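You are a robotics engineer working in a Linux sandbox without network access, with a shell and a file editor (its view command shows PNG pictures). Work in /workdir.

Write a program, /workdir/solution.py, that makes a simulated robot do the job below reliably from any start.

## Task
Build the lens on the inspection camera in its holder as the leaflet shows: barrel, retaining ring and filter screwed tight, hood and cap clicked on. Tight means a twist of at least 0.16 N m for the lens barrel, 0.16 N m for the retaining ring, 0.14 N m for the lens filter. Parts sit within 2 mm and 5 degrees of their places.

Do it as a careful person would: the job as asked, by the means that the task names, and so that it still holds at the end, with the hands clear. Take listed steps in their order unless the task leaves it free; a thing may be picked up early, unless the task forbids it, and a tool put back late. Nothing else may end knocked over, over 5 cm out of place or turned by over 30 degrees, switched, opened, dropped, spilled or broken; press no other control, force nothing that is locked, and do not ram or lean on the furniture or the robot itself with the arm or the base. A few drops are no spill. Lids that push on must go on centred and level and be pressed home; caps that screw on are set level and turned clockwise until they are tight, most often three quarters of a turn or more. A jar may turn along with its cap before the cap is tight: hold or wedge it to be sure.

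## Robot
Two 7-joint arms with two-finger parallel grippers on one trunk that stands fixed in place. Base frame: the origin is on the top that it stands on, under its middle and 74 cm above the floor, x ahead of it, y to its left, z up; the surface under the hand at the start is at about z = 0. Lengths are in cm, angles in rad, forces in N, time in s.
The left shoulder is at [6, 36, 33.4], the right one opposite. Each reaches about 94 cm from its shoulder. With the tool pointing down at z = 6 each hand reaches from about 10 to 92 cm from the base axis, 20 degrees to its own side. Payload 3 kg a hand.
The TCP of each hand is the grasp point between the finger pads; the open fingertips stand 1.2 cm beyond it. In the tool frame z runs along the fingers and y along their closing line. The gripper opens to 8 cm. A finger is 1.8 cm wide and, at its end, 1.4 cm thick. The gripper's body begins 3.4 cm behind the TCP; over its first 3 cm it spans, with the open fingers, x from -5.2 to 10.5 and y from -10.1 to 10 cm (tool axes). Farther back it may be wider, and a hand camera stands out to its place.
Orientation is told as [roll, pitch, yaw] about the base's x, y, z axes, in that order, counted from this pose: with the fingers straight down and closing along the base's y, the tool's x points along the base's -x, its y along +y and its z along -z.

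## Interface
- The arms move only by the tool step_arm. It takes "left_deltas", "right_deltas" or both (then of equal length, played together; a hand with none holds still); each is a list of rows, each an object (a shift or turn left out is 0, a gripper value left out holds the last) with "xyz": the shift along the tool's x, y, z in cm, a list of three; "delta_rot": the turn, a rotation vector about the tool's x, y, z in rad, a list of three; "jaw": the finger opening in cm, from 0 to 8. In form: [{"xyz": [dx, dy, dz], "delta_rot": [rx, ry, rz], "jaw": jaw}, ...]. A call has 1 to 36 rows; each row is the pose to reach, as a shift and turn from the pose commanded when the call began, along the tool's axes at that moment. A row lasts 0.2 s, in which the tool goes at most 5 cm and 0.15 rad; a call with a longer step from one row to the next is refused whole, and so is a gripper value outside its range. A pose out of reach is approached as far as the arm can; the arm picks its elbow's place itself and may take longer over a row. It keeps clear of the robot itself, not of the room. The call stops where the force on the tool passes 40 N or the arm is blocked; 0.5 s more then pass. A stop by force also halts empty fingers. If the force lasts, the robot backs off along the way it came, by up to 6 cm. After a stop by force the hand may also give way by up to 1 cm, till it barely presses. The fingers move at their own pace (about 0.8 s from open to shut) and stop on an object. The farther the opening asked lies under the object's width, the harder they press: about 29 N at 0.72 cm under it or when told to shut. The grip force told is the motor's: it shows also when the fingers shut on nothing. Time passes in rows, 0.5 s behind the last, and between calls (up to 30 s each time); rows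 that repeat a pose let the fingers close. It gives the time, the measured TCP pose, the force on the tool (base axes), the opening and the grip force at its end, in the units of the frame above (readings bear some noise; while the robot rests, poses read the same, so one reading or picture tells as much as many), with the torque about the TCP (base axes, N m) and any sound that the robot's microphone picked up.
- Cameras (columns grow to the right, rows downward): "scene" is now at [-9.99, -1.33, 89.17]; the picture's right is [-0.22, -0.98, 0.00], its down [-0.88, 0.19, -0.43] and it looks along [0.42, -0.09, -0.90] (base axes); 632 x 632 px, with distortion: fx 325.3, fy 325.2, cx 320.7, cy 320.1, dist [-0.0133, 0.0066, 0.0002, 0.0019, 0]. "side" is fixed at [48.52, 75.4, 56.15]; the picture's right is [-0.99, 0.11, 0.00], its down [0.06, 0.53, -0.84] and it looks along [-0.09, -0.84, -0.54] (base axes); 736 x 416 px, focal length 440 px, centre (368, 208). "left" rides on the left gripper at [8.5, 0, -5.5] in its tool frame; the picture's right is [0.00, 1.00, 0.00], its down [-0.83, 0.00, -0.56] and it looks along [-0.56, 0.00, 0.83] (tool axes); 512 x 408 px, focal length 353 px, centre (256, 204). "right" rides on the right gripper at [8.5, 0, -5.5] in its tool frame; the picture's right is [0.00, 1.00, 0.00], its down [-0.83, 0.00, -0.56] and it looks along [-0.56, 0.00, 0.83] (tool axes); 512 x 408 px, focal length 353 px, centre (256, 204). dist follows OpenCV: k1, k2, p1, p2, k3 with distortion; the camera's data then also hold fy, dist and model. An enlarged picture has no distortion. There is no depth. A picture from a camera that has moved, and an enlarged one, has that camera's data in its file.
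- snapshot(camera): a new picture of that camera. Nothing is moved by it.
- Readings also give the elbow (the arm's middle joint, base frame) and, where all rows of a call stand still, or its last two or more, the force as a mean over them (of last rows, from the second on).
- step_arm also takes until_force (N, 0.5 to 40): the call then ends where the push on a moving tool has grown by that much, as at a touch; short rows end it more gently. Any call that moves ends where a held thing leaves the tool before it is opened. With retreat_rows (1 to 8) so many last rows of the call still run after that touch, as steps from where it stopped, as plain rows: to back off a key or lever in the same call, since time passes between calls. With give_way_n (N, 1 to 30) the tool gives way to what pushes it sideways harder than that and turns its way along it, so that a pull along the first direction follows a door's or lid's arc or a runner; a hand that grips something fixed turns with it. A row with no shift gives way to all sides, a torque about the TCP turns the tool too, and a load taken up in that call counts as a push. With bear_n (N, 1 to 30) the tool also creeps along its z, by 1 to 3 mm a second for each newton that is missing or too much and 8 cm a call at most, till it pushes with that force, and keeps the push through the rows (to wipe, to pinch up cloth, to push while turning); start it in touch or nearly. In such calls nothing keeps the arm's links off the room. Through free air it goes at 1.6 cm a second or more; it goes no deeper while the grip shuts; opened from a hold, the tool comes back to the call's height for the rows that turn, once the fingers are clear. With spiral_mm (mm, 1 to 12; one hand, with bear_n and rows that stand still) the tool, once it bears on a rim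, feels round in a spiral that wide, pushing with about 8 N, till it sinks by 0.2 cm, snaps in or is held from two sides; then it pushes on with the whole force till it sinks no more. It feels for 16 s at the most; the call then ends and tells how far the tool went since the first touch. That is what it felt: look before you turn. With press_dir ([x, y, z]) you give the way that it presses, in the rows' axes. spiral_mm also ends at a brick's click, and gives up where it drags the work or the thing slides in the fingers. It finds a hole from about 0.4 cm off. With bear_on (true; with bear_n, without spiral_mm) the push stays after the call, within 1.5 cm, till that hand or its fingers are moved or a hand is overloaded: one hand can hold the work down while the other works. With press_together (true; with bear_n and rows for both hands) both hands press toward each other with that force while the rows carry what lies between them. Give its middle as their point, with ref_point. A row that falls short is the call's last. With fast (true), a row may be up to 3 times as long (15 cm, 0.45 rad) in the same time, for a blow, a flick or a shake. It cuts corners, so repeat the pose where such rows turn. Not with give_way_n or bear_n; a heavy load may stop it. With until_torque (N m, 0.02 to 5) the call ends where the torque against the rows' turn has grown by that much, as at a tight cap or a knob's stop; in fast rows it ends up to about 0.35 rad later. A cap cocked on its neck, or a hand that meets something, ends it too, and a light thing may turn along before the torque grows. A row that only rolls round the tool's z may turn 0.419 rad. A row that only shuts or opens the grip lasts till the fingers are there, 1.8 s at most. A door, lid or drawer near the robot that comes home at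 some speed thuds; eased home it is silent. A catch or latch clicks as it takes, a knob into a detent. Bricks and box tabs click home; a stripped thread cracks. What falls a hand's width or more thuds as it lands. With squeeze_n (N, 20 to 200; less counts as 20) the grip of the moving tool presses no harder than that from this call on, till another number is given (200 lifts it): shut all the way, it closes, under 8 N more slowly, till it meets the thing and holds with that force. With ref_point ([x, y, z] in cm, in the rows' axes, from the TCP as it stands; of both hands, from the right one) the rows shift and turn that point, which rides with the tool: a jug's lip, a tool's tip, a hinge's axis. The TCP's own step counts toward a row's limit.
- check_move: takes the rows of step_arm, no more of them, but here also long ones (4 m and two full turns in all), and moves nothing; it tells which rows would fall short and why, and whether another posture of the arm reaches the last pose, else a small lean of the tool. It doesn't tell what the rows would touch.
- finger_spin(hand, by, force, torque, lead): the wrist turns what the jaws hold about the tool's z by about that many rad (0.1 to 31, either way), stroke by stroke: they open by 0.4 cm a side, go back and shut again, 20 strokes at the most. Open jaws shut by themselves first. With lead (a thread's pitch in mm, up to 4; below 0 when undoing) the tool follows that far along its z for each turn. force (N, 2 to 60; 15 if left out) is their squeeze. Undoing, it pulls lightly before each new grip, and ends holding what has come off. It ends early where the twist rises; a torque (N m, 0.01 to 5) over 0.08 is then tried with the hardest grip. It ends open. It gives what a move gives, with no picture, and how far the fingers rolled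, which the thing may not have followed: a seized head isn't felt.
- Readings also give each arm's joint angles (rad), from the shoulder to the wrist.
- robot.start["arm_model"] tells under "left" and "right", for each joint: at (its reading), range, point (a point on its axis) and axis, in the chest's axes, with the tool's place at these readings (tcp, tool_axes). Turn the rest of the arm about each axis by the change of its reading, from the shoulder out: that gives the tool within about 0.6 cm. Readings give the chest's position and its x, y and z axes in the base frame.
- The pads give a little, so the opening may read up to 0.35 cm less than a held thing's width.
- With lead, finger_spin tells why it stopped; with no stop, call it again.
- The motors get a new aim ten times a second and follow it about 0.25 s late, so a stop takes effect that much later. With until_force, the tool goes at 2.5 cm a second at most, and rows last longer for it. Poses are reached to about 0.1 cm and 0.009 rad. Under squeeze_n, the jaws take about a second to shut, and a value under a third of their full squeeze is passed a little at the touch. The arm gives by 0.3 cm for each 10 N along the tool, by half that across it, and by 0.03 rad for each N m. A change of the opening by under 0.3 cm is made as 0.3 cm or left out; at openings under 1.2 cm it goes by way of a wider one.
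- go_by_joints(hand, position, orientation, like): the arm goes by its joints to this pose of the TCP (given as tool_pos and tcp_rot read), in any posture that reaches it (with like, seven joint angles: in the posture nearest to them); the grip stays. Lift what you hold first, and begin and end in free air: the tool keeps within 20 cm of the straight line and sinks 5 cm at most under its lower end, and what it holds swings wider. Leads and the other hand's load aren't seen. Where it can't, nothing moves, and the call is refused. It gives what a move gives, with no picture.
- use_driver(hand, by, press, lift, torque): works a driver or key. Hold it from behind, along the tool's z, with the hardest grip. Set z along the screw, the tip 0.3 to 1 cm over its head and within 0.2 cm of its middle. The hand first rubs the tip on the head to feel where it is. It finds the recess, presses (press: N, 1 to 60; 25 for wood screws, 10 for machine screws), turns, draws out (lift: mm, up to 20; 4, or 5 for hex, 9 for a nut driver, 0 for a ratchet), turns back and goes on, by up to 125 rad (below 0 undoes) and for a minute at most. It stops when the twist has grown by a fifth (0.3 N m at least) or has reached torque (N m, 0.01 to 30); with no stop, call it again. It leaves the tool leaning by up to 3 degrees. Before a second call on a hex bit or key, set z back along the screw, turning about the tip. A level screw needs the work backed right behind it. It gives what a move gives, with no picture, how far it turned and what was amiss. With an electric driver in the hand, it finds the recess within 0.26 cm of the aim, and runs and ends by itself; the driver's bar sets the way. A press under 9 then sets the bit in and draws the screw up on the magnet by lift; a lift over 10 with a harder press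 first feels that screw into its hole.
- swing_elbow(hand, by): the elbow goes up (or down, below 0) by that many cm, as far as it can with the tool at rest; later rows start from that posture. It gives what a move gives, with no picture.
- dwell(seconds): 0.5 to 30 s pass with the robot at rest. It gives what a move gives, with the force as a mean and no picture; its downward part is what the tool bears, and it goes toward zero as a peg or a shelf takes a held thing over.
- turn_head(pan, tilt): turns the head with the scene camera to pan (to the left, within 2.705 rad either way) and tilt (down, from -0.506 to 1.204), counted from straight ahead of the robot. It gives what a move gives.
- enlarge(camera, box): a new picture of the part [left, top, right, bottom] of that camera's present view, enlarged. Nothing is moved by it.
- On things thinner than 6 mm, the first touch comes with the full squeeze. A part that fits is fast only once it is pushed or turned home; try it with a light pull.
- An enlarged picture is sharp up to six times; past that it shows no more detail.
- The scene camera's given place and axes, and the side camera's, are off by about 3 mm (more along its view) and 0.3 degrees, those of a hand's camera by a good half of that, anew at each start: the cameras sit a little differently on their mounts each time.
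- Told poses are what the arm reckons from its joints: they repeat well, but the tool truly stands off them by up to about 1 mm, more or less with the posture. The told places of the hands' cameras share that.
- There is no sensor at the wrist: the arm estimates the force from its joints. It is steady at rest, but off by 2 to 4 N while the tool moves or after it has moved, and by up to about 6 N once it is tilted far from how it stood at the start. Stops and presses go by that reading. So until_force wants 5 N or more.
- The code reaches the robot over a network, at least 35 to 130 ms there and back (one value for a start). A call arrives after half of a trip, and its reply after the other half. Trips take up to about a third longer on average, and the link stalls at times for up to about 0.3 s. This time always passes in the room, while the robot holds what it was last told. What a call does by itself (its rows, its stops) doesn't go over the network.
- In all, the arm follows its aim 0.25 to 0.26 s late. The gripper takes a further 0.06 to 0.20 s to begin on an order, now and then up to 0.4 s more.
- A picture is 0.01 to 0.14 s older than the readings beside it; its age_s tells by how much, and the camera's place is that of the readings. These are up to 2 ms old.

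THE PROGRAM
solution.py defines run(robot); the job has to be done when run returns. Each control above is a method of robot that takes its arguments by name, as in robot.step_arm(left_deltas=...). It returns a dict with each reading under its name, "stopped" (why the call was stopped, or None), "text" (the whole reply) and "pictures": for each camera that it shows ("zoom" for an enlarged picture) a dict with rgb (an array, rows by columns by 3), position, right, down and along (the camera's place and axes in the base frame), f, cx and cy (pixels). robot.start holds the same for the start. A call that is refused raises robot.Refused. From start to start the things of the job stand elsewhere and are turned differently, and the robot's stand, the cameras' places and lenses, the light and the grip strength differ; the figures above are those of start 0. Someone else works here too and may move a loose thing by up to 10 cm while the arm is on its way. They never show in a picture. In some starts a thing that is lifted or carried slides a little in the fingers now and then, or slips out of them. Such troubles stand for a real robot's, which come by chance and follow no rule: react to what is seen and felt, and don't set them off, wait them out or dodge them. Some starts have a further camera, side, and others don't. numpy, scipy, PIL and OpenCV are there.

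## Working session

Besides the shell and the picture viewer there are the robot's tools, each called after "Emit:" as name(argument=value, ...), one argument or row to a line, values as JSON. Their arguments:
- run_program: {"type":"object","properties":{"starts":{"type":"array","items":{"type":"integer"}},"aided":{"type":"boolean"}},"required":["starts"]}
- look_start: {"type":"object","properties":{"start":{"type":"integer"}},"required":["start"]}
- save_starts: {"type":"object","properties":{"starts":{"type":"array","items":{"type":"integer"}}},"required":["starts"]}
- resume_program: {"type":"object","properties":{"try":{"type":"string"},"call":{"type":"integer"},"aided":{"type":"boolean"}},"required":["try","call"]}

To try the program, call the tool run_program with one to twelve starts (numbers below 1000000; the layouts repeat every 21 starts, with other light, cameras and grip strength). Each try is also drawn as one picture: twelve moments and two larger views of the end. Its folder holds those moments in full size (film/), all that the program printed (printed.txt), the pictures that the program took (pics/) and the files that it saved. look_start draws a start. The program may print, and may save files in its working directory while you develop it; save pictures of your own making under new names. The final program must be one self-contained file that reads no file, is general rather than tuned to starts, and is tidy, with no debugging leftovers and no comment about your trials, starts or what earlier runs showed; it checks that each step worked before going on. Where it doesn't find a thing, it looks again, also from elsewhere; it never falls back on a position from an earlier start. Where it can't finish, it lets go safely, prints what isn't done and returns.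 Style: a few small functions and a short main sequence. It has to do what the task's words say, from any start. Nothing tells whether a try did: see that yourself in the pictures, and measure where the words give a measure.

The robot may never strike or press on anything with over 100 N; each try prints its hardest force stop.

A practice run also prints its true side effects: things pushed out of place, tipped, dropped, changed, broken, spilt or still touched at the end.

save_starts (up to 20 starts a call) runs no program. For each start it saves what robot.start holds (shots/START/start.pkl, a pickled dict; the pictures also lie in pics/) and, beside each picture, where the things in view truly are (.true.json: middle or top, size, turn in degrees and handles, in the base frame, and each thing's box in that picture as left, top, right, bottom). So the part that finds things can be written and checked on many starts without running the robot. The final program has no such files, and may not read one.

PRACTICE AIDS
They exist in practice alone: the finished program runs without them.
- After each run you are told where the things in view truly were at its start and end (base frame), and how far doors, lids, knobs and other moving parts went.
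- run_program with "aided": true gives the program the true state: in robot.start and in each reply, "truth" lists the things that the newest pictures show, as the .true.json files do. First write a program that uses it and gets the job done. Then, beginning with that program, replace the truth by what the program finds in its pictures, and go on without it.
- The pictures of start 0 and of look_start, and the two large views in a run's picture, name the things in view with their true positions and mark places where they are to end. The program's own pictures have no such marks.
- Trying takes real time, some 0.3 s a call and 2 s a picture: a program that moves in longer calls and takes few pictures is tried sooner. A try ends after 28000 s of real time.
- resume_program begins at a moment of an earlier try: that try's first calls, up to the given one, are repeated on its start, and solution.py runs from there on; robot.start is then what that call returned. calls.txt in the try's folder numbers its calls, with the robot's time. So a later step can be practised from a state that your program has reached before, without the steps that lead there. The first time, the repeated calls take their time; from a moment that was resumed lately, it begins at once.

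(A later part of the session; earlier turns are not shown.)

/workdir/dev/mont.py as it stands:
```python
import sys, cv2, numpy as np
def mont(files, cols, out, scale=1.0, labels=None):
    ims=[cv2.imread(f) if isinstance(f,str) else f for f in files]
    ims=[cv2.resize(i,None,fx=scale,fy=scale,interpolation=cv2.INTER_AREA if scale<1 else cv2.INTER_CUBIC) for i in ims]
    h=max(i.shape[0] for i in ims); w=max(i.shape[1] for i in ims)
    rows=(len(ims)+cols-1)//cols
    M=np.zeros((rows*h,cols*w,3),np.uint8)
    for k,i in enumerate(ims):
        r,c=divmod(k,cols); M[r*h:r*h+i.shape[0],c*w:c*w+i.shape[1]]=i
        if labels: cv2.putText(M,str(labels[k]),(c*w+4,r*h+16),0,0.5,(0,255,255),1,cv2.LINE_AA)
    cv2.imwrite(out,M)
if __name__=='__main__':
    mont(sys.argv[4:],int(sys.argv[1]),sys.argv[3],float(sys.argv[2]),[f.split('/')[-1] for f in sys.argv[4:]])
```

View /workdir/out/sc0.png

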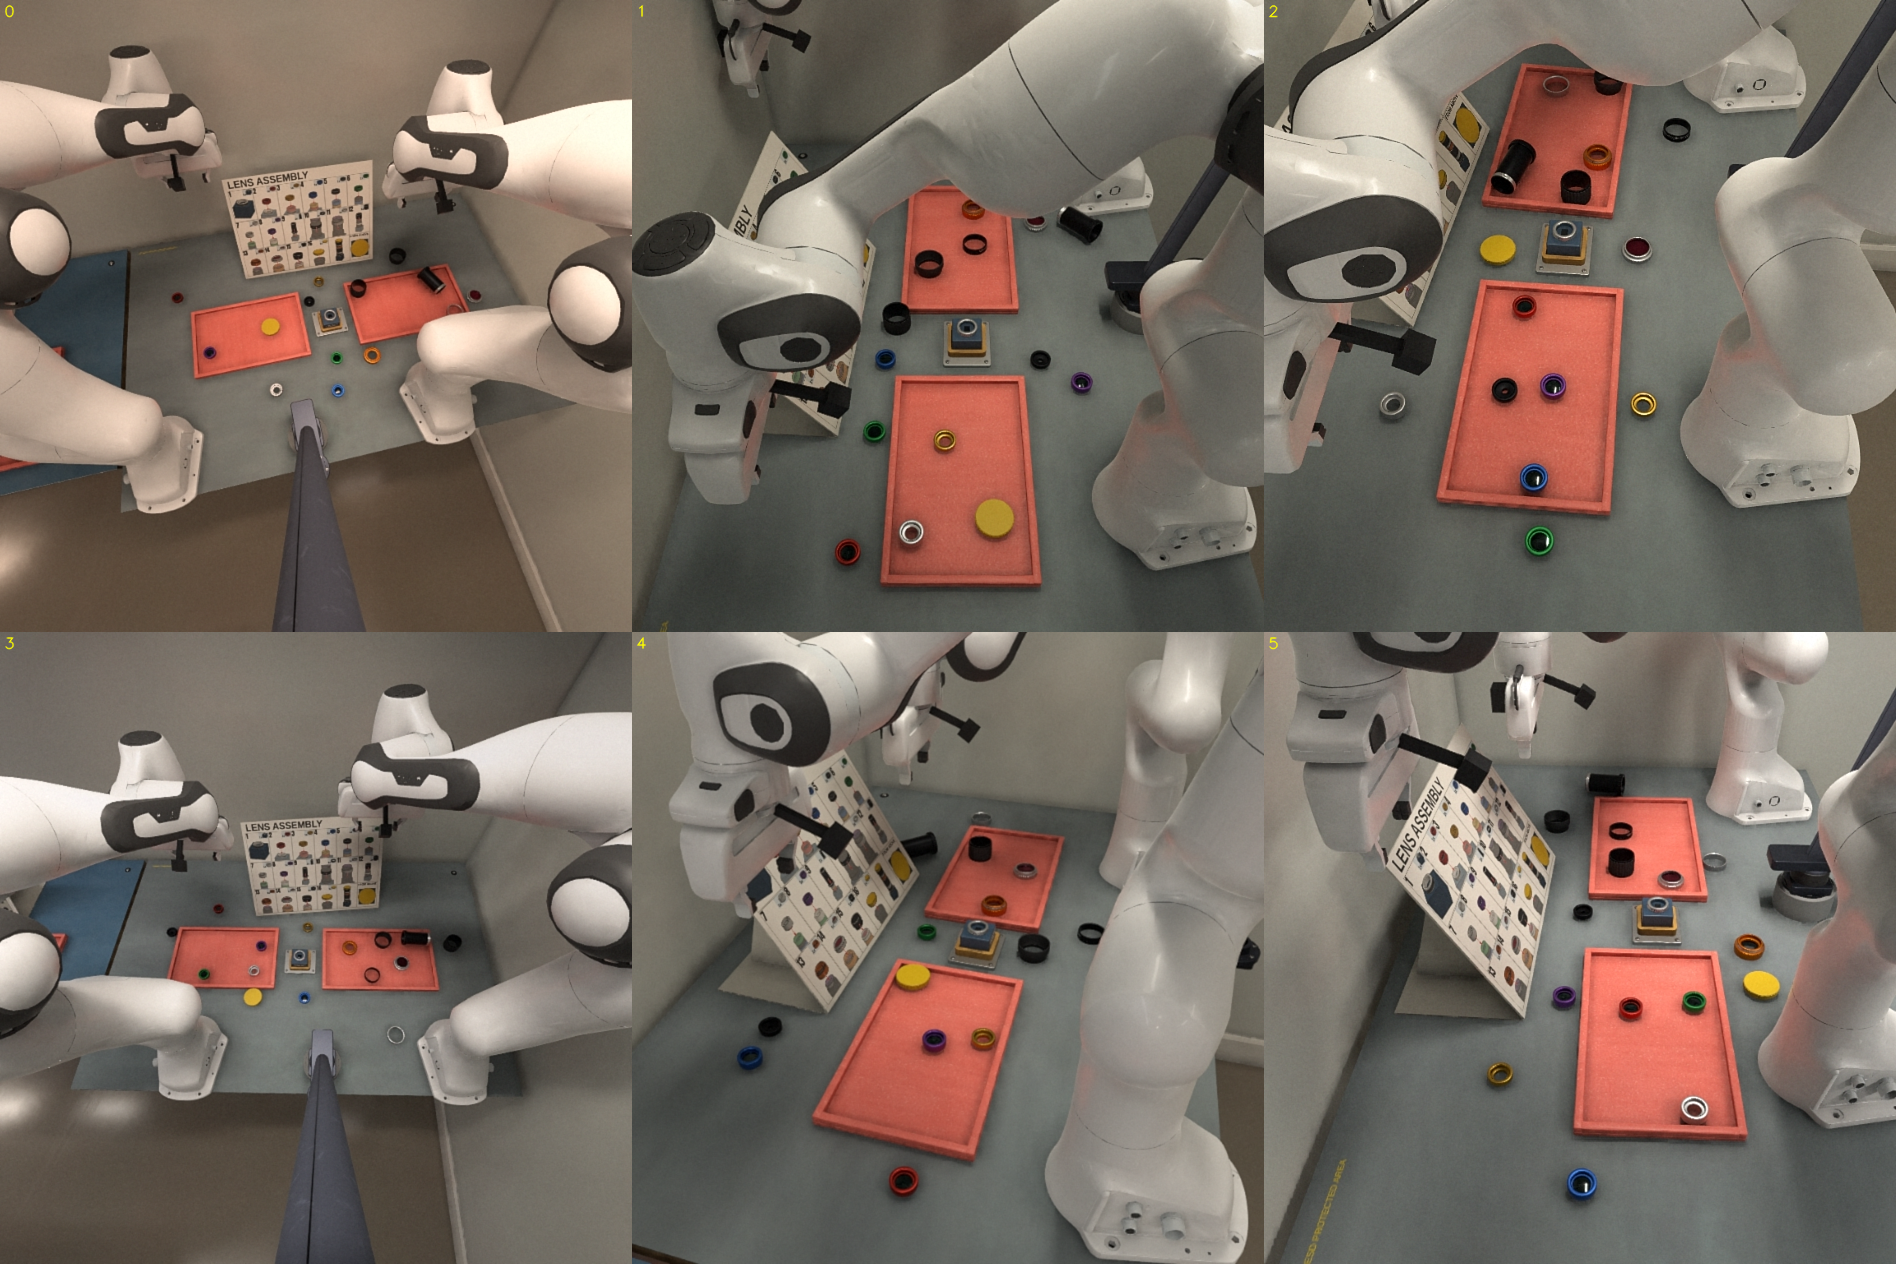

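```bash
cd /workdir; cat > solution.py <<'E'
def run(robot):
    for box in ([220,155,380,285],[220,160,300,225],[295,155,380,220],[228,215,310,282],[300,205,380,275],[305,297,355,347]):
        r=robot.enlarge(camera='scene',box=box)
        print({k:(v if k!='rgb' else v.shape) for k,v in r['pictures']['zoom'].items()})
        print(r['text'])
    r=robot.enlarge(camera='side',box=[370,165,440,225])
    print({k:(v if k!='rgb' else v.shape) for k,v in r['pictures']['zoom'].items()})
    r=robot.step_arm(right_deltas=[{'xyz':[0,0,-1]}])
    print(r['text'], r.keys(), r['pictures'].keys())
    print([a for a in dir(robot) if not a.startswith('_')])
E
```

```text
(no output)
```

Emit:
run_program(
  starts=[0],
  aided=true,
)

```text
start 0: the program ran to its end; ended at 2 s after 8 calls; force stops 0; side effects: none; picture: runs/003_start0/film.png
truly, at the start (base frame, cm): rear lens cell middle [48.9, 31.8, 0.7], turned 146.0 degrees; short spacer middle [45.3, -12.6, 0.6], turned -172.0 degrees; second lens cell middle [9.9, -10.2, 0.8], turned -55.0 degrees; aperture stop middle [38.8, -8.2, 0.7], turned -129.0 degrees; third lens cell middle [19.1, -12.1, 0.7], turned -47.0 degrees; long spacer middle [13.6, 6.1, 0.9], turned 151.0 degrees; front lens cell middle [28.0, 22.9, 1.6], turned 147.0 degrees; iris ring middle [18.1, -42.0, 0.7], turned -3.0 degrees; scale ring middle [25.5, -50.3, 1.4], turned -52.0 degrees; focus ring middle [39.0, -23.7, 2.6], turned 153.0 degrees; lens barrel middle [36.6, -46.7, 3.0], turned -155.0 degrees; retaining ring middle [17.7, -22.2, 1.0], turned -25.0 degrees; lens filter middle [29.7, -58.9, 0.7], turned -177.0 degrees; lens hood middle [48.9, -39.8, 1.3], turned 0.0 degrees; dust cap middle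 [32.4, 4.8, 1.5], turned 18.0 degrees; kit tray middle [32.0, -37.3, 0.9], turned -90.0 degrees
truly, at the end (base frame, cm): rear lens cell middle [48.9, 31.8, 0.7], turned 146.0 degrees; short spacer middle [45.3, -12.6, 0.6], turned -172.0 degrees; second lens cell middle [9.9, -10.2, 0.8], turned -55.0 degrees; aperture stop middle [38.8, -8.2, 0.7], turned -129.0 degrees; third lens cell middle [19.1, -12.1, 0.7], turned -47.0 degrees; long spacer middle [13.6, 6.1, 0.9], turned 151.0 degrees; front lens cell middle [28.0, 22.9, 1.6], turned 147.0 degrees; iris ring middle [18.1, -42.0, 0.7], turned -3.0 degrees; scale ring middle [25.5, -50.3, 1.4], turned -52.0 degrees; focus ring middle [39.0, -23.7, 2.6], turned 153.0 degrees; lens barrel middle [36.6, -46.7, 3.0], turned -155.0 degrees; retaining ring middle [17.7, -22.2, 1.0], turned -25.0 degrees; lens filter middle [29.7, -58.9, 0.7], turned -177.0 degrees; lens hood middle [48.9, -39.8, 1.3], turned 0.0 degrees; dust cap middle [32.4, 4.8, 1.5], turned 18.0 degrees; kit tray middle [32.0, -37.3, 0.9], turned -90.0 degrees
035, 'rgb': (632, 632, 3)}
7.42 times; it has an f, cx and cy of its own
{'position': array([-9.99, -1.33, 89.17]), 'right': array([-0.2155, -0.9765,  0.    ]), 'down': array([-0.8802,  0.1943, -0.4329]), 'along': array([ 0.4228, -0.0933, -0.9014]), 'f': 2494.4, 'cx': 714.0, 'cy': 866.7, 'age_s': 0.049, 'rgb': (632, 632, 3)}
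7.67 times; it has an f, cx and cy of its own
{'position': array([-9.99, -1.33, 89.17]), 'right': array([-0.2155, -0.9765,  0.    ]), 'down': array([-0.8802,  0.1943, -0.4329]), 'along': array([ 0.4228, -0.0933, -0.9014]), 'f': 2566.2, 'cx': 164.2, 'cy': 948.9, 'age_s': 0.052, 'rgb': (632, 632, 3)}
7.89 times; it has an f, cx and cy of its own
{'position': array([-9.99, -1.33, 89.17]), 'right': array([-0.2155, -0.9765,  0.    ]), 'down': array([-0.8802,  0.1943, -0.4329]), 'along': array([ 0.4228, -0.0933, -0.9014]), 'f': 4106.7, 'cx': 199.0, 'cy': 292.0, 'age_s': 0.026, 'rgb': (632, 632, 3)}
12.62 times; it has an f, cx and cy of its own
{'position': array([48.52, 75.4 , 56.15]), 'right': array([-0.9942,  0.1077,  0.    ]), 'down': array([ 0.0577,  0.5322, -0.8446]), 'along': array([-0.091 , -0.8397, -0.5353]), 'f': 3050.0, 'cx': 111.5, 'cy': 298.1, 'age_s': 0.027, 'rgb': (416, 736, 3)}
clock: 1.9
left_tool_pos: [64.75, 17.7, 29.66]
left_tcp_rot: [0.0, 0.0, 0.0]
left_ft_force: [0.0, -0.1, -0.1]
left_ft_torque: [0.01, 0.0, 0.0]
left_finger_gap: 8.0
left_grasp_force: 0.0
left_joint angles: [0.22, 0.232, 0.089, 1.859, -0.023, 1.051, 0.318]
left_elbow: [20.81, 32.01, 62.31]
right_tool_pos: [43.71, -37.41, 32.37]
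right_tcp_rot: [-0.002, 0.0, 0.002]
right_ft_force: [1.6, 0.7, -0.4]
right_ft_torque: [-0.05, 0.12, 0.17]
right_finger_gap: 8.0
right_grasp_force: 0.1
right_joint angles: [-0.058, -0.518, 0.019, 2.608, 0.009, 1.052, -0.045]
right_elbow: [-2.5, -35.4, 64.89]
right joints allow a turn about the tool's z of: [2.967, -4.538]
chest position: [-0.01, 0.02, 33.4]
chest axes: [[1.0, 0.0, 0.0], [0.0, 1.0, 0.0], [0.0, 0.0, 1.0]]
head pan, tilt: [-0.216, 1.122] dict_keys(['stopped', 'text', 'clock', 'left_tool_pos', 'left_tcp_rot', 'left_ft_force', 'left_ft_torque', 'left_finger_gap', 'left_grasp_force', 'left_joint angles', 'left_elbow', 'right_tool_pos', 'right_tcp_rot', 'right_ft_force', 'right_ft_torque', 'right_finger_gap', 'right_grasp_force', 'right_joint angles', 'right_elbow', "right joints allow a turn about the tool's z of", 'chest position', 'chest axes', 'head pan, tilt', 'truth', 'pictures']) dict_keys([])
['Refused', 'start']
```

```bash
cd /workdir; ls -R runs/003_start0; cat runs/003_start0/calls.txt; cd runs/003_start0/pics; python3 ../../../dev/mont.py 2 1.0 ../../../out/l.png $(ls *zoom.png | sed -n 2,5p)
```

```text
runs/003_start0:
calls.txt
film
film.png
pics
printed.txt
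solution.py

runs/003_start0/film:
00_0s.png
01_0s.png
02_0s.png
03_0s.png
04_0s.png
05_0s.png
06_2s.png
07_2s.png
08_2s.png
09_2s.png
10_2s.png
11_2s.png

runs/003_start0/pics:
000_left.json
000_left.png
000_right.json
000_right.png
000_scene.json
000_scene.png
000_side.json
000_side.png
001_zoom.json
001_zoom.png
002_zoom.json
002_zoom.png
003_zoom.json
003_zoom.png
004_zoom.json
004_zoom.png
005_zoom.json
005_zoom.png
006_zoom.json
006_zoom.png
007_zoom.json
007_zoom.png
1 0.1 s enlarge
2 0.2 s enlarge
3 0.4 s enlarge
4 0.6 s enlarge
5 0.8 s enlarge
6 0.9 s enlarge
7 1.1 s enlarge
8 1.9 s step_arm
```

View /workdir/out/l.png

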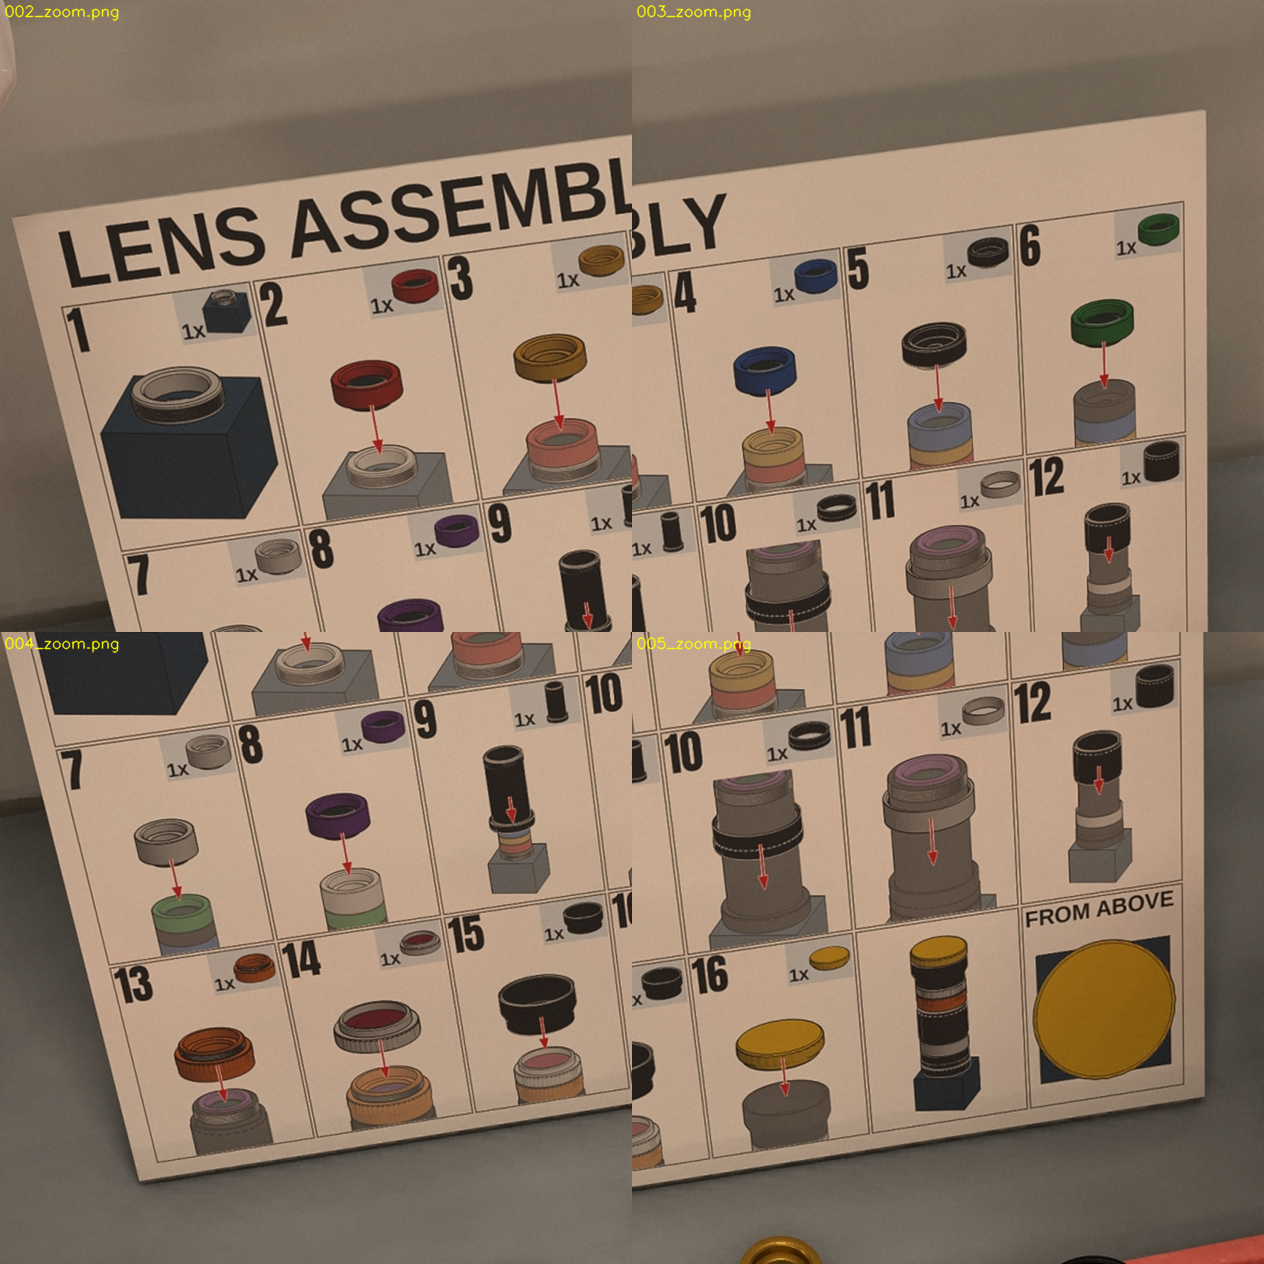

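```bash
cd /workdir; python3 - <<'E'
import sys; sys.path.insert(0,'dev')
from mont import mont
ids=list(range(6,21))
mont([f'shots/{i}/pics/000_scene.png' for i in ids],5,f'out/sc.png',0.62,ids)
import cv2
ids=list(range(0,21,1))
mont([f'shots/{i}/pics/000_side.png' for i in ids[1:17]],4,f'out/sd.png',0.6,ids[1:17])
E
cd runs/003_start0/pics; python3 ../../../dev/mont.py 2 1.0 ../../../out/l.png $(ls *zoom.png | sed -n 6,7p)
```

```text
(no output)
```

View /workdir/out/sc.png

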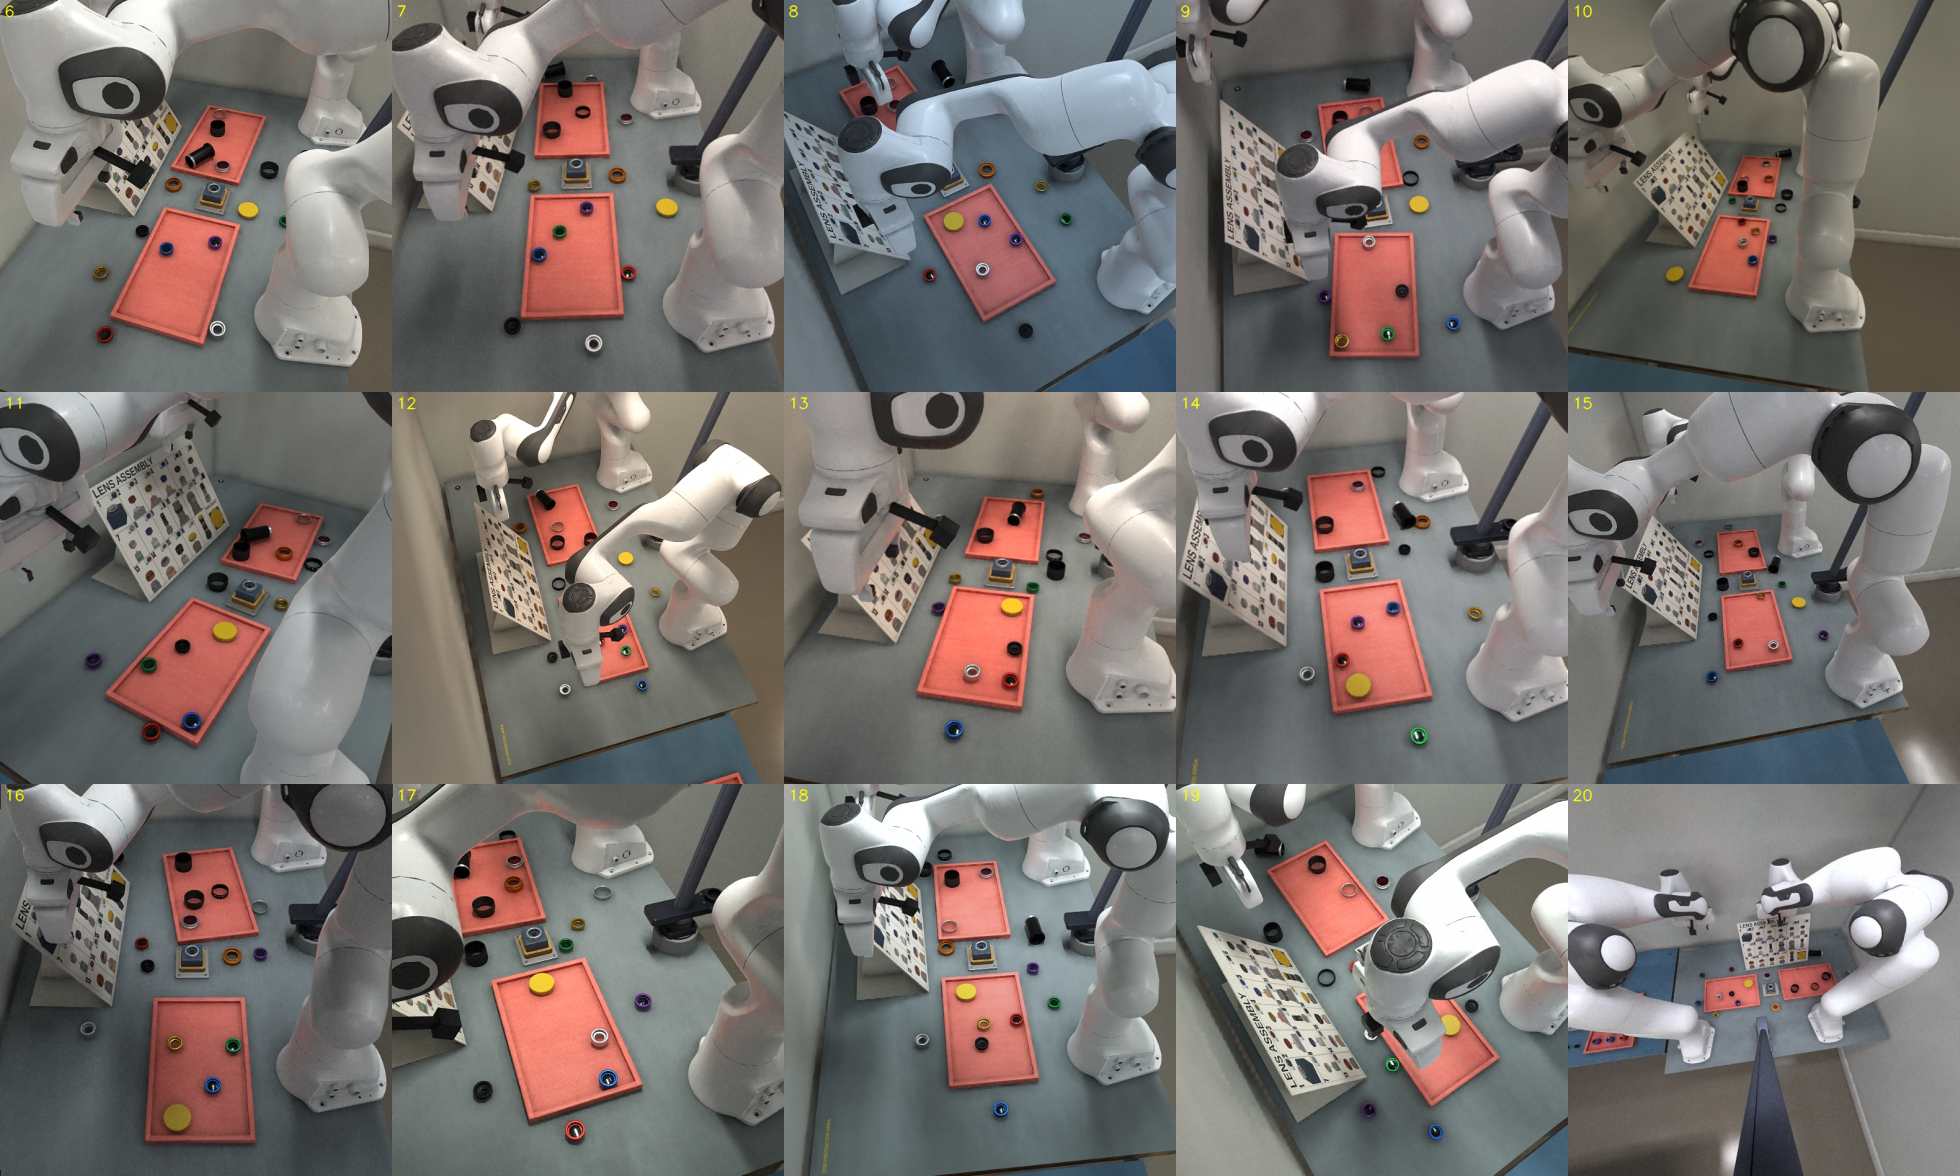

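View /workdir/out/l.png

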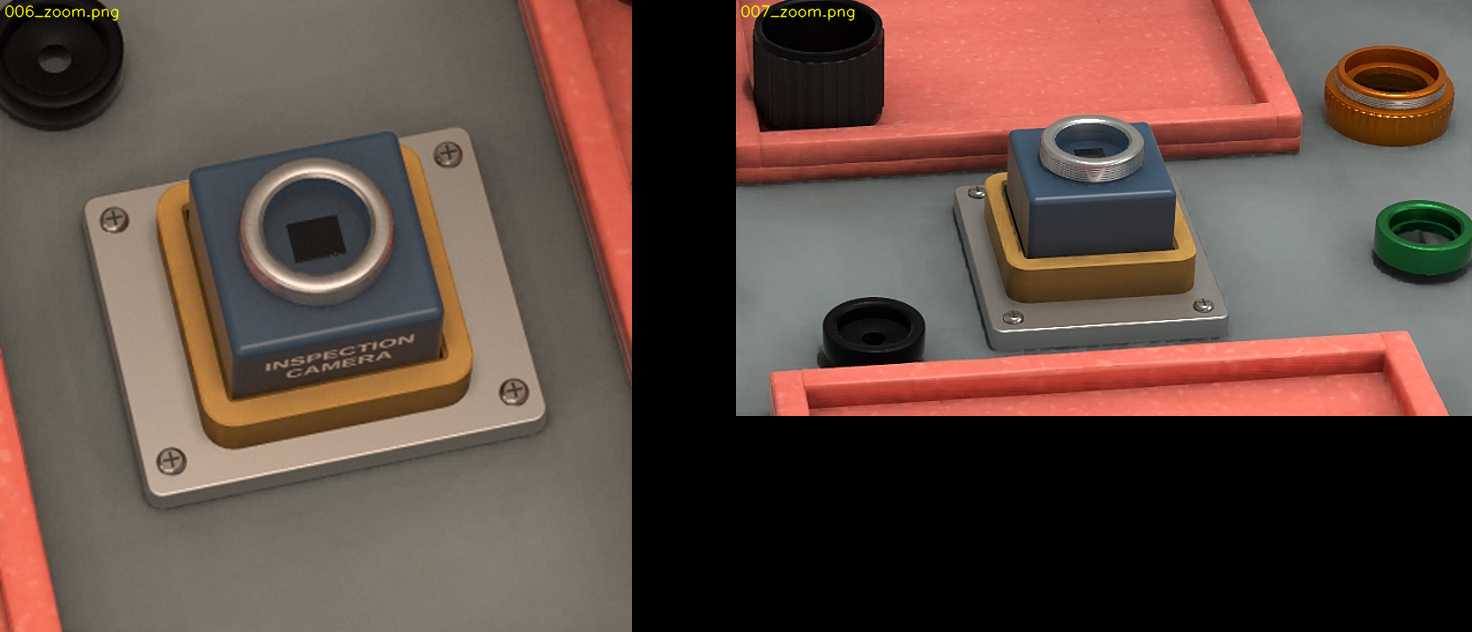

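```bash
cd /workdir; cat > dev/lib0.py <<'E'
import math, pickle, time
import numpy as np, cv2
from scipy.spatial.transform import Rotation as Rot
DOWN=np.diag([-1.,1.,-1.])
def rz(a): return Rot.from_euler('z',a).as_matrix()
def orient(yaw=0.,pitch=0.,roll=0.):
    return rz(yaw)@Rot.from_euler('xy',[roll,pitch]).as_matrix()@DOWN
class Rig:
    def __init__(s,robot):
        s.r=robot; s.last=dict(robot.start); s.n=0
    def call(s,name,**k):
        r=getattr(s.r,name)(**k)
        s.last.update(r); return r
    def pose(s,h):
        return np.array(s.last[h+'_tool_pos']),Rot.from_euler('xyz',s.last[h+'_tcp_rot']).as_matrix()@DOWN
    def move(s,h,p=None,R=None,jaw=None,step=4.,hold=0,**k):
        p0,R0=s.pose(h)
        p=p0 if p is None else np.array(p,float); R=R0 if R is None else R
        d=R0.T@(p-p0); w=Rot.from_matrix(R0.T@R).as_rotvec()
        n=max(1,math.ceil(np.linalg.norm(d)/step),math.ceil(np.linalg.norm(w)/.14))
        if n+hold>36:
            s.move(h,(p+p0)/2,R0@Rot.from_rotvec(w/2).as_matrix(),jaw,step,0,**k)
            return s.move(h,p,R,jaw,step,hold,**k)
        rows=[{'xyz':list(d*min(i,n)/n),'delta_rot':list(w*min(i,n)/n)} for i in range(1,n+1+hold)]
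        if jaw is not None: rows[0]['jaw']=jaw
        r=s.call('step_arm',**{h+'_deltas':rows},**k)
        if r['stopped']: print('STOP',r['stopped'])
        return r
    def err(s,h,p,R):
        p0,R0=s.pose(h); return np.round(p0-p,3),np.round(Rot.from_matrix(R0@R.T).as_rotvec(),4)
    def snap(s,c): return s.r.snapshot(camera=c)['pictures'][c]
    def zoom(s,c,box): return s.r.enlarge(camera=c,box=[int(b) for b in box])['pictures']['zoom']
    def cam(s,h):
        p,R=s.pose(h); a=0.5974
        return dict(position=p+R@[8.5,0,-5.5],right=R[:,1],down=R@[-math.cos(a),0,-math.sin(a)],along=R@[-math.sin(a),0,math.cos(a)],f=353.,cx=256.,cy=204.)
    def zoom_at(s,h,P,rad):
        c=s.cam(h); u,v=proj(c,P); z=(np.array(P)-c['position'])@c['along']; hw=353*rad/z
        return s.zoom(h,[max(0,u-hw*1.255),max(0,v-hw),min(512,u+hw*1.255),min(408,v+hw)])
def proj(c,P):
    d=np.asarray(P,float)-c['position']; z=d@c['along']
    return np.stack([c['cx']+c['f']*(d@c['right'])/z,c['cy']+c['f']*(d@c['down'])/z],-1)
E
cat > dev/e1.py <<'E'
def run(robot):
    g=Rig(robot); import os; print(os.getcwd())
    T={t['name']:t for t in robot.start['truth']} if isinstance(robot.start['truth'],list) else robot.start['truth']
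    print(T.keys())
    h='left'
    g.move(h,[40,20,30],orient())
    for p in ([30,10,15],[30,10,15],[30,10,15],[30.05,10,15],[30.1,10,15],[30.1,10,15],[30,10,15],[30,10,15],[30,10,12],[30,10,12],[30,10,12]):
        r=g.move(h,p,orient()); print(p,g.err(h,p,orient()),r['left_ft_force'],r['clock'])
    for n in ['dust cap','long spacer','front lens cell','rear lens cell']:
        c=np.array(T[n]['centre'])
        g.move(h,g.pose(h)[0]*[1,1,0]+[0,0,14],orient())
        g.move(h,c*[1,1,0]+[0,0,14],orient())
        g.move(h,c+[0,0,4.0],orient())
        g.zoom_at(h,c,3.2)
    g.move(h,g.pose(h)[0]*[1,1,0]+[0,0,20],orient()); g.move(h,[35,40,25],orient())
    h='right'
    g.move(h,[35,-35,20],orient())
    for n in ['lens hood','lens filter','scale ring','iris ring','retaining ring','third lens cell','aperture stop','focus ring','lens barrel','holder']:
        c=np.array(T[n]['centre']) if n in T else np.array([31,-12,5.])
        g.move(h,g.pose(h)[0]*[1,1,0]+[0,0,14],orient())
        g.move(h,c*[1,1,0]+[0,0,14],orient())
        g.move(h,c+[0,0,{'lens barrel':7,'focus ring':5,'aperture stop':7,'third lens cell':5}.get(n,4.0)],orient())
        g.zoom_at(h,c,5 if n=='lens barrel' else 3.2)
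    g.snap(h)
E
cat dev/lib0.py dev/e1.py > solution.py
```

```text
(no output)
```

Emit:
run_program(
  starts=[0],
  aided=true,
)

```text
start 0: the program crashed; ended at 56 s after 51 calls; force stops 0; side effects: none; picture: runs/004_start0/film.png
truly, at the start (base frame, cm): rear lens cell middle [48.9, 31.8, 0.7], turned 146.0 degrees; short spacer middle [45.3, -12.6, 0.6], turned -172.0 degrees; second lens cell middle [9.9, -10.2, 0.8], turned -55.0 degrees; aperture stop middle [38.8, -8.2, 0.7], turned -129.0 degrees; third lens cell middle [19.1, -12.1, 0.7], turned -47.0 degrees; long spacer middle [13.6, 6.1, 0.9], turned 151.0 degrees; front lens cell middle [28.0, 22.9, 1.6], turned 147.0 degrees; iris ring middle [18.1, -42.0, 0.7], turned -3.0 degrees; scale ring middle [25.5, -50.3, 1.4], turned -52.0 degrees; focus ring middle [39.0, -23.7, 2.6], turned 153.0 degrees; lens barrel middle [36.6, -46.7, 3.0], turned -155.0 degrees; retaining ring middle [17.7, -22.2, 1.0], turned -25.0 degrees; lens filter middle [29.7, -58.9, 0.7], turned -177.0 degrees; lens hood middle [48.9, -39.8, 1.3], turned 0.0 degrees; dust cap middle [32.4, 4.8, 1.5], turned 18.0 degrees; kit tray middle [32.0, -37.3, 0.9], turned -90.0 degrees
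truly, at the end (base frame, cm): rear lens cell middle [46.2, 23.2, 0.7], turned 152.0 degrees; short spacer middle [45.3, -12.6, 0.6], turned -172.0 degrees; second lens cell middle [9.9, -10.2, 0.8], turned -55.0 degrees; aperture stop middle [38.8, -8.2, 0.7], turned -129.0 degrees; third lens cell middle [19.1, -12.1, 0.7], turned -47.0 degrees; long spacer middle [13.6, 6.1, 0.9], turned 151.0 degrees; front lens cell middle [28.0, 22.9, 1.6], turned 147.0 degrees; iris ring middle [18.1, -42.0, 0.7], turned -3.0 degrees; scale ring middle [25.5, -50.3, 1.4], turned -52.0 degrees; focus ring middle [39.0, -23.7, 2.6], turned 153.0 degrees; lens barrel middle [36.6, -46.7, 3.0], turned -155.0 degrees; retaining ring middle [17.7, -22.2, 1.0], turned -25.0 degrees; lens filter middle [29.7, -58.9, 0.7], turned -177.0 degrees; lens hood middle [48.9, -39.8, 1.3], turned 0.0 degrees; dust cap middle [32.4, 4.8, 1.5], turned 18.0 degrees; kit tray middle [32.0, -37.3, 0.9], turned -90.0 degrees
/workdir/runs/004_start0
dict_keys(['rear lens cell', 'short spacer', 'second lens cell', 'aperture stop', 'third lens cell', 'long spacer', 'front lens cell', 'iris ring', 'scale ring', 'focus ring', 'lens barrel', 'retaining ring', 'lens filter', 'lens hood', 'dust cap', 'kit tray'])
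[30, 10, 15] (array([-0.09, -0.02,  0.09]), array([ 0.002, -0.002,  0.   ])) [1.1, 2.1, 1.1] 4.0
[30, 10, 15] (array([ 0.  , -0.04, -0.02]), array([0., 0., 0.])) [0.4, 1.1, 1.6] 4.8
[30, 10, 15] (array([ 0.03,  0.06, -0.02]), array([0., 0., 0.])) [0.3, 0.4, 1.0] 5.7
[30.05, 10, 15] (array([-0.06, -0.04, -0.03]), array([0., 0., 0.])) [0.4, 1.2, 0.5] 6.6
[30.1, 10, 15] (array([0.03, 0.04, 0.07]), array([0., 0., 0.])) [0.3, -0.1, -0.6] 7.4
[30.1, 10, 15] (array([ 0.01, -0.05, -0.03]), array([0., 0., 0.])) [0.7, 0.2, -0.2] 8.3
[30, 10, 15] (array([0.06, 0.02, 0.04]), array([0., 0., 0.])) [1.5, -0.3, -0.3] 9.1
[30, 10, 15] (array([-0.06,  0.04,  0.01]), array([0., 0., 0.])) [1.6, 0.1, 0.3] 10.0
[30, 10, 12] (array([-0.04, -0.03, -0.03]), array([0., 0., 0.])) [1.2, 2.3, 2.5] 10.8
[30, 10, 12] (array([ 0.05, -0.06, -0.02]), array([0., 0., 0.])) [0.6, 2.2, 2.2] 11.7
[30, 10, 12] (array([ 0.08,  0.05, -0.03]), array([0., 0., 0.])) [0.4, 1.8, 1.7] 12.7
Traceback (most recent call last):
  File "solution.py", line 64, in run
    g.zoom_at(h,c,5 if n=='lens barrel' else 3.2)
    ~~~~~~~~~^^^^^^^^^^^^^^^^^^^^^^^^^^^^^^^^^^^^
  File "solution.py", line 38, in zoom_at
    return s.zoom(h,[max(0,u-hw*1.255),max(0,v-hw),min(512,u+hw*1.255),min(408,v+hw)])
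           ~~~~~~^^^^^^^^^^^^^^^^^^^^^^^^^^^^^^^^^^^^^^^^^^^^^^^^^^^^^^^^^^^^^^^^^^^^^
  File "solution.py", line 32, in zoom
    def zoom(s,c,box): return s.r.enlarge(camera=c,box=[int(b) for b in box])['pictures']['zoom']
                              ~~~~~~~~~~~^^^^^^^^^^^^^^^^^^^^^^^^^^^^^^^^^^^^
Refused: 846 is not a number from 0 to 512
```

```bash
cd /workdir; d=$(ls -d runs/* | tail -1); cat $d/printed.txt; python3 dev/mont.py 4 1.0 out/l.png $(ls $d/pics/*.png | tail -15)
```

```text
/workdir/runs/004_start0
dict_keys(['rear lens cell', 'short spacer', 'second lens cell', 'aperture stop', 'third lens cell', 'long spacer', 'front lens cell', 'iris ring', 'scale ring', 'focus ring', 'lens barrel', 'retaining ring', 'lens filter', 'lens hood', 'dust cap', 'kit tray'])
[30, 10, 15] (array([-0.09, -0.02,  0.09]), array([ 0.002, -0.002,  0.   ])) [1.1, 2.1, 1.1] 4.0
[30, 10, 15] (array([ 0.  , -0.04, -0.02]), array([0., 0., 0.])) [0.4, 1.1, 1.6] 4.8
[30, 10, 15] (array([ 0.03,  0.06, -0.02]), array([0., 0., 0.])) [0.3, 0.4, 1.0] 5.7
[30.05, 10, 15] (array([-0.06, -0.04, -0.03]), array([0., 0., 0.])) [0.4, 1.2, 0.5] 6.6
[30.1, 10, 15] (array([0.03, 0.04, 0.07]), array([0., 0., 0.])) [0.3, -0.1, -0.6] 7.4
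[30.1, 10, 15] (array([ 0.01, -0.05, -0.03]), array([0., 0., 0.])) [0.7, 0.2, -0.2] 8.3
[30, 10, 15] (array([0.06, 0.02, 0.04]), array([0., 0., 0.])) [1.5, -0.3, -0.3] 9.1
[30, 10, 15] (array([-0.06,  0.04,  0.01]), array([0., 0., 0.])) [1.6, 0.1, 0.3] 10.0
[30, 10, 12] (array([-0.04, -0.03, -0.03]), array([0., 0., 0.])) [1.2, 2.3, 2.5] 10.8
[30, 10, 12] (array([ 0.05, -0.06, -0.02]), array([0., 0., 0.])) [0.6, 2.2, 2.2] 11.7
[30, 10, 12] (array([ 0.08,  0.05, -0.03]), array([0., 0., 0.])) [0.4, 1.8, 1.7] 12.7
Traceback (most recent call last):
  File "solution.py", line 64, in run
    g.zoom_at(h,c,5 if n=='lens barrel' else 3.2)
    ~~~~~~~~~^^^^^^^^^^^^^^^^^^^^^^^^^^^^^^^^^^^^
  File "solution.py", line 38, in zoom_at
    return s.zoom(h,[max(0,u-hw*1.255),max(0,v-hw),min(512,u+hw*1.255),min(408,v+hw)])
           ~~~~~~^^^^^^^^^^^^^^^^^^^^^^^^^^^^^^^^^^^^^^^^^^^^^^^^^^^^^^^^^^^^^^^^^^^^^
  File "solution.py", line 32, in zoom
    def zoom(s,c,box): return s.r.enlarge(camera=c,box=[int(b) for b in box])['pictures']['zoom']
                              ~~~~~~~~~~~^^^^^^^^^^^^^^^^^^^^^^^^^^^^^^^^^^^^
Refused: 846 is not a number from 0 to 512
```

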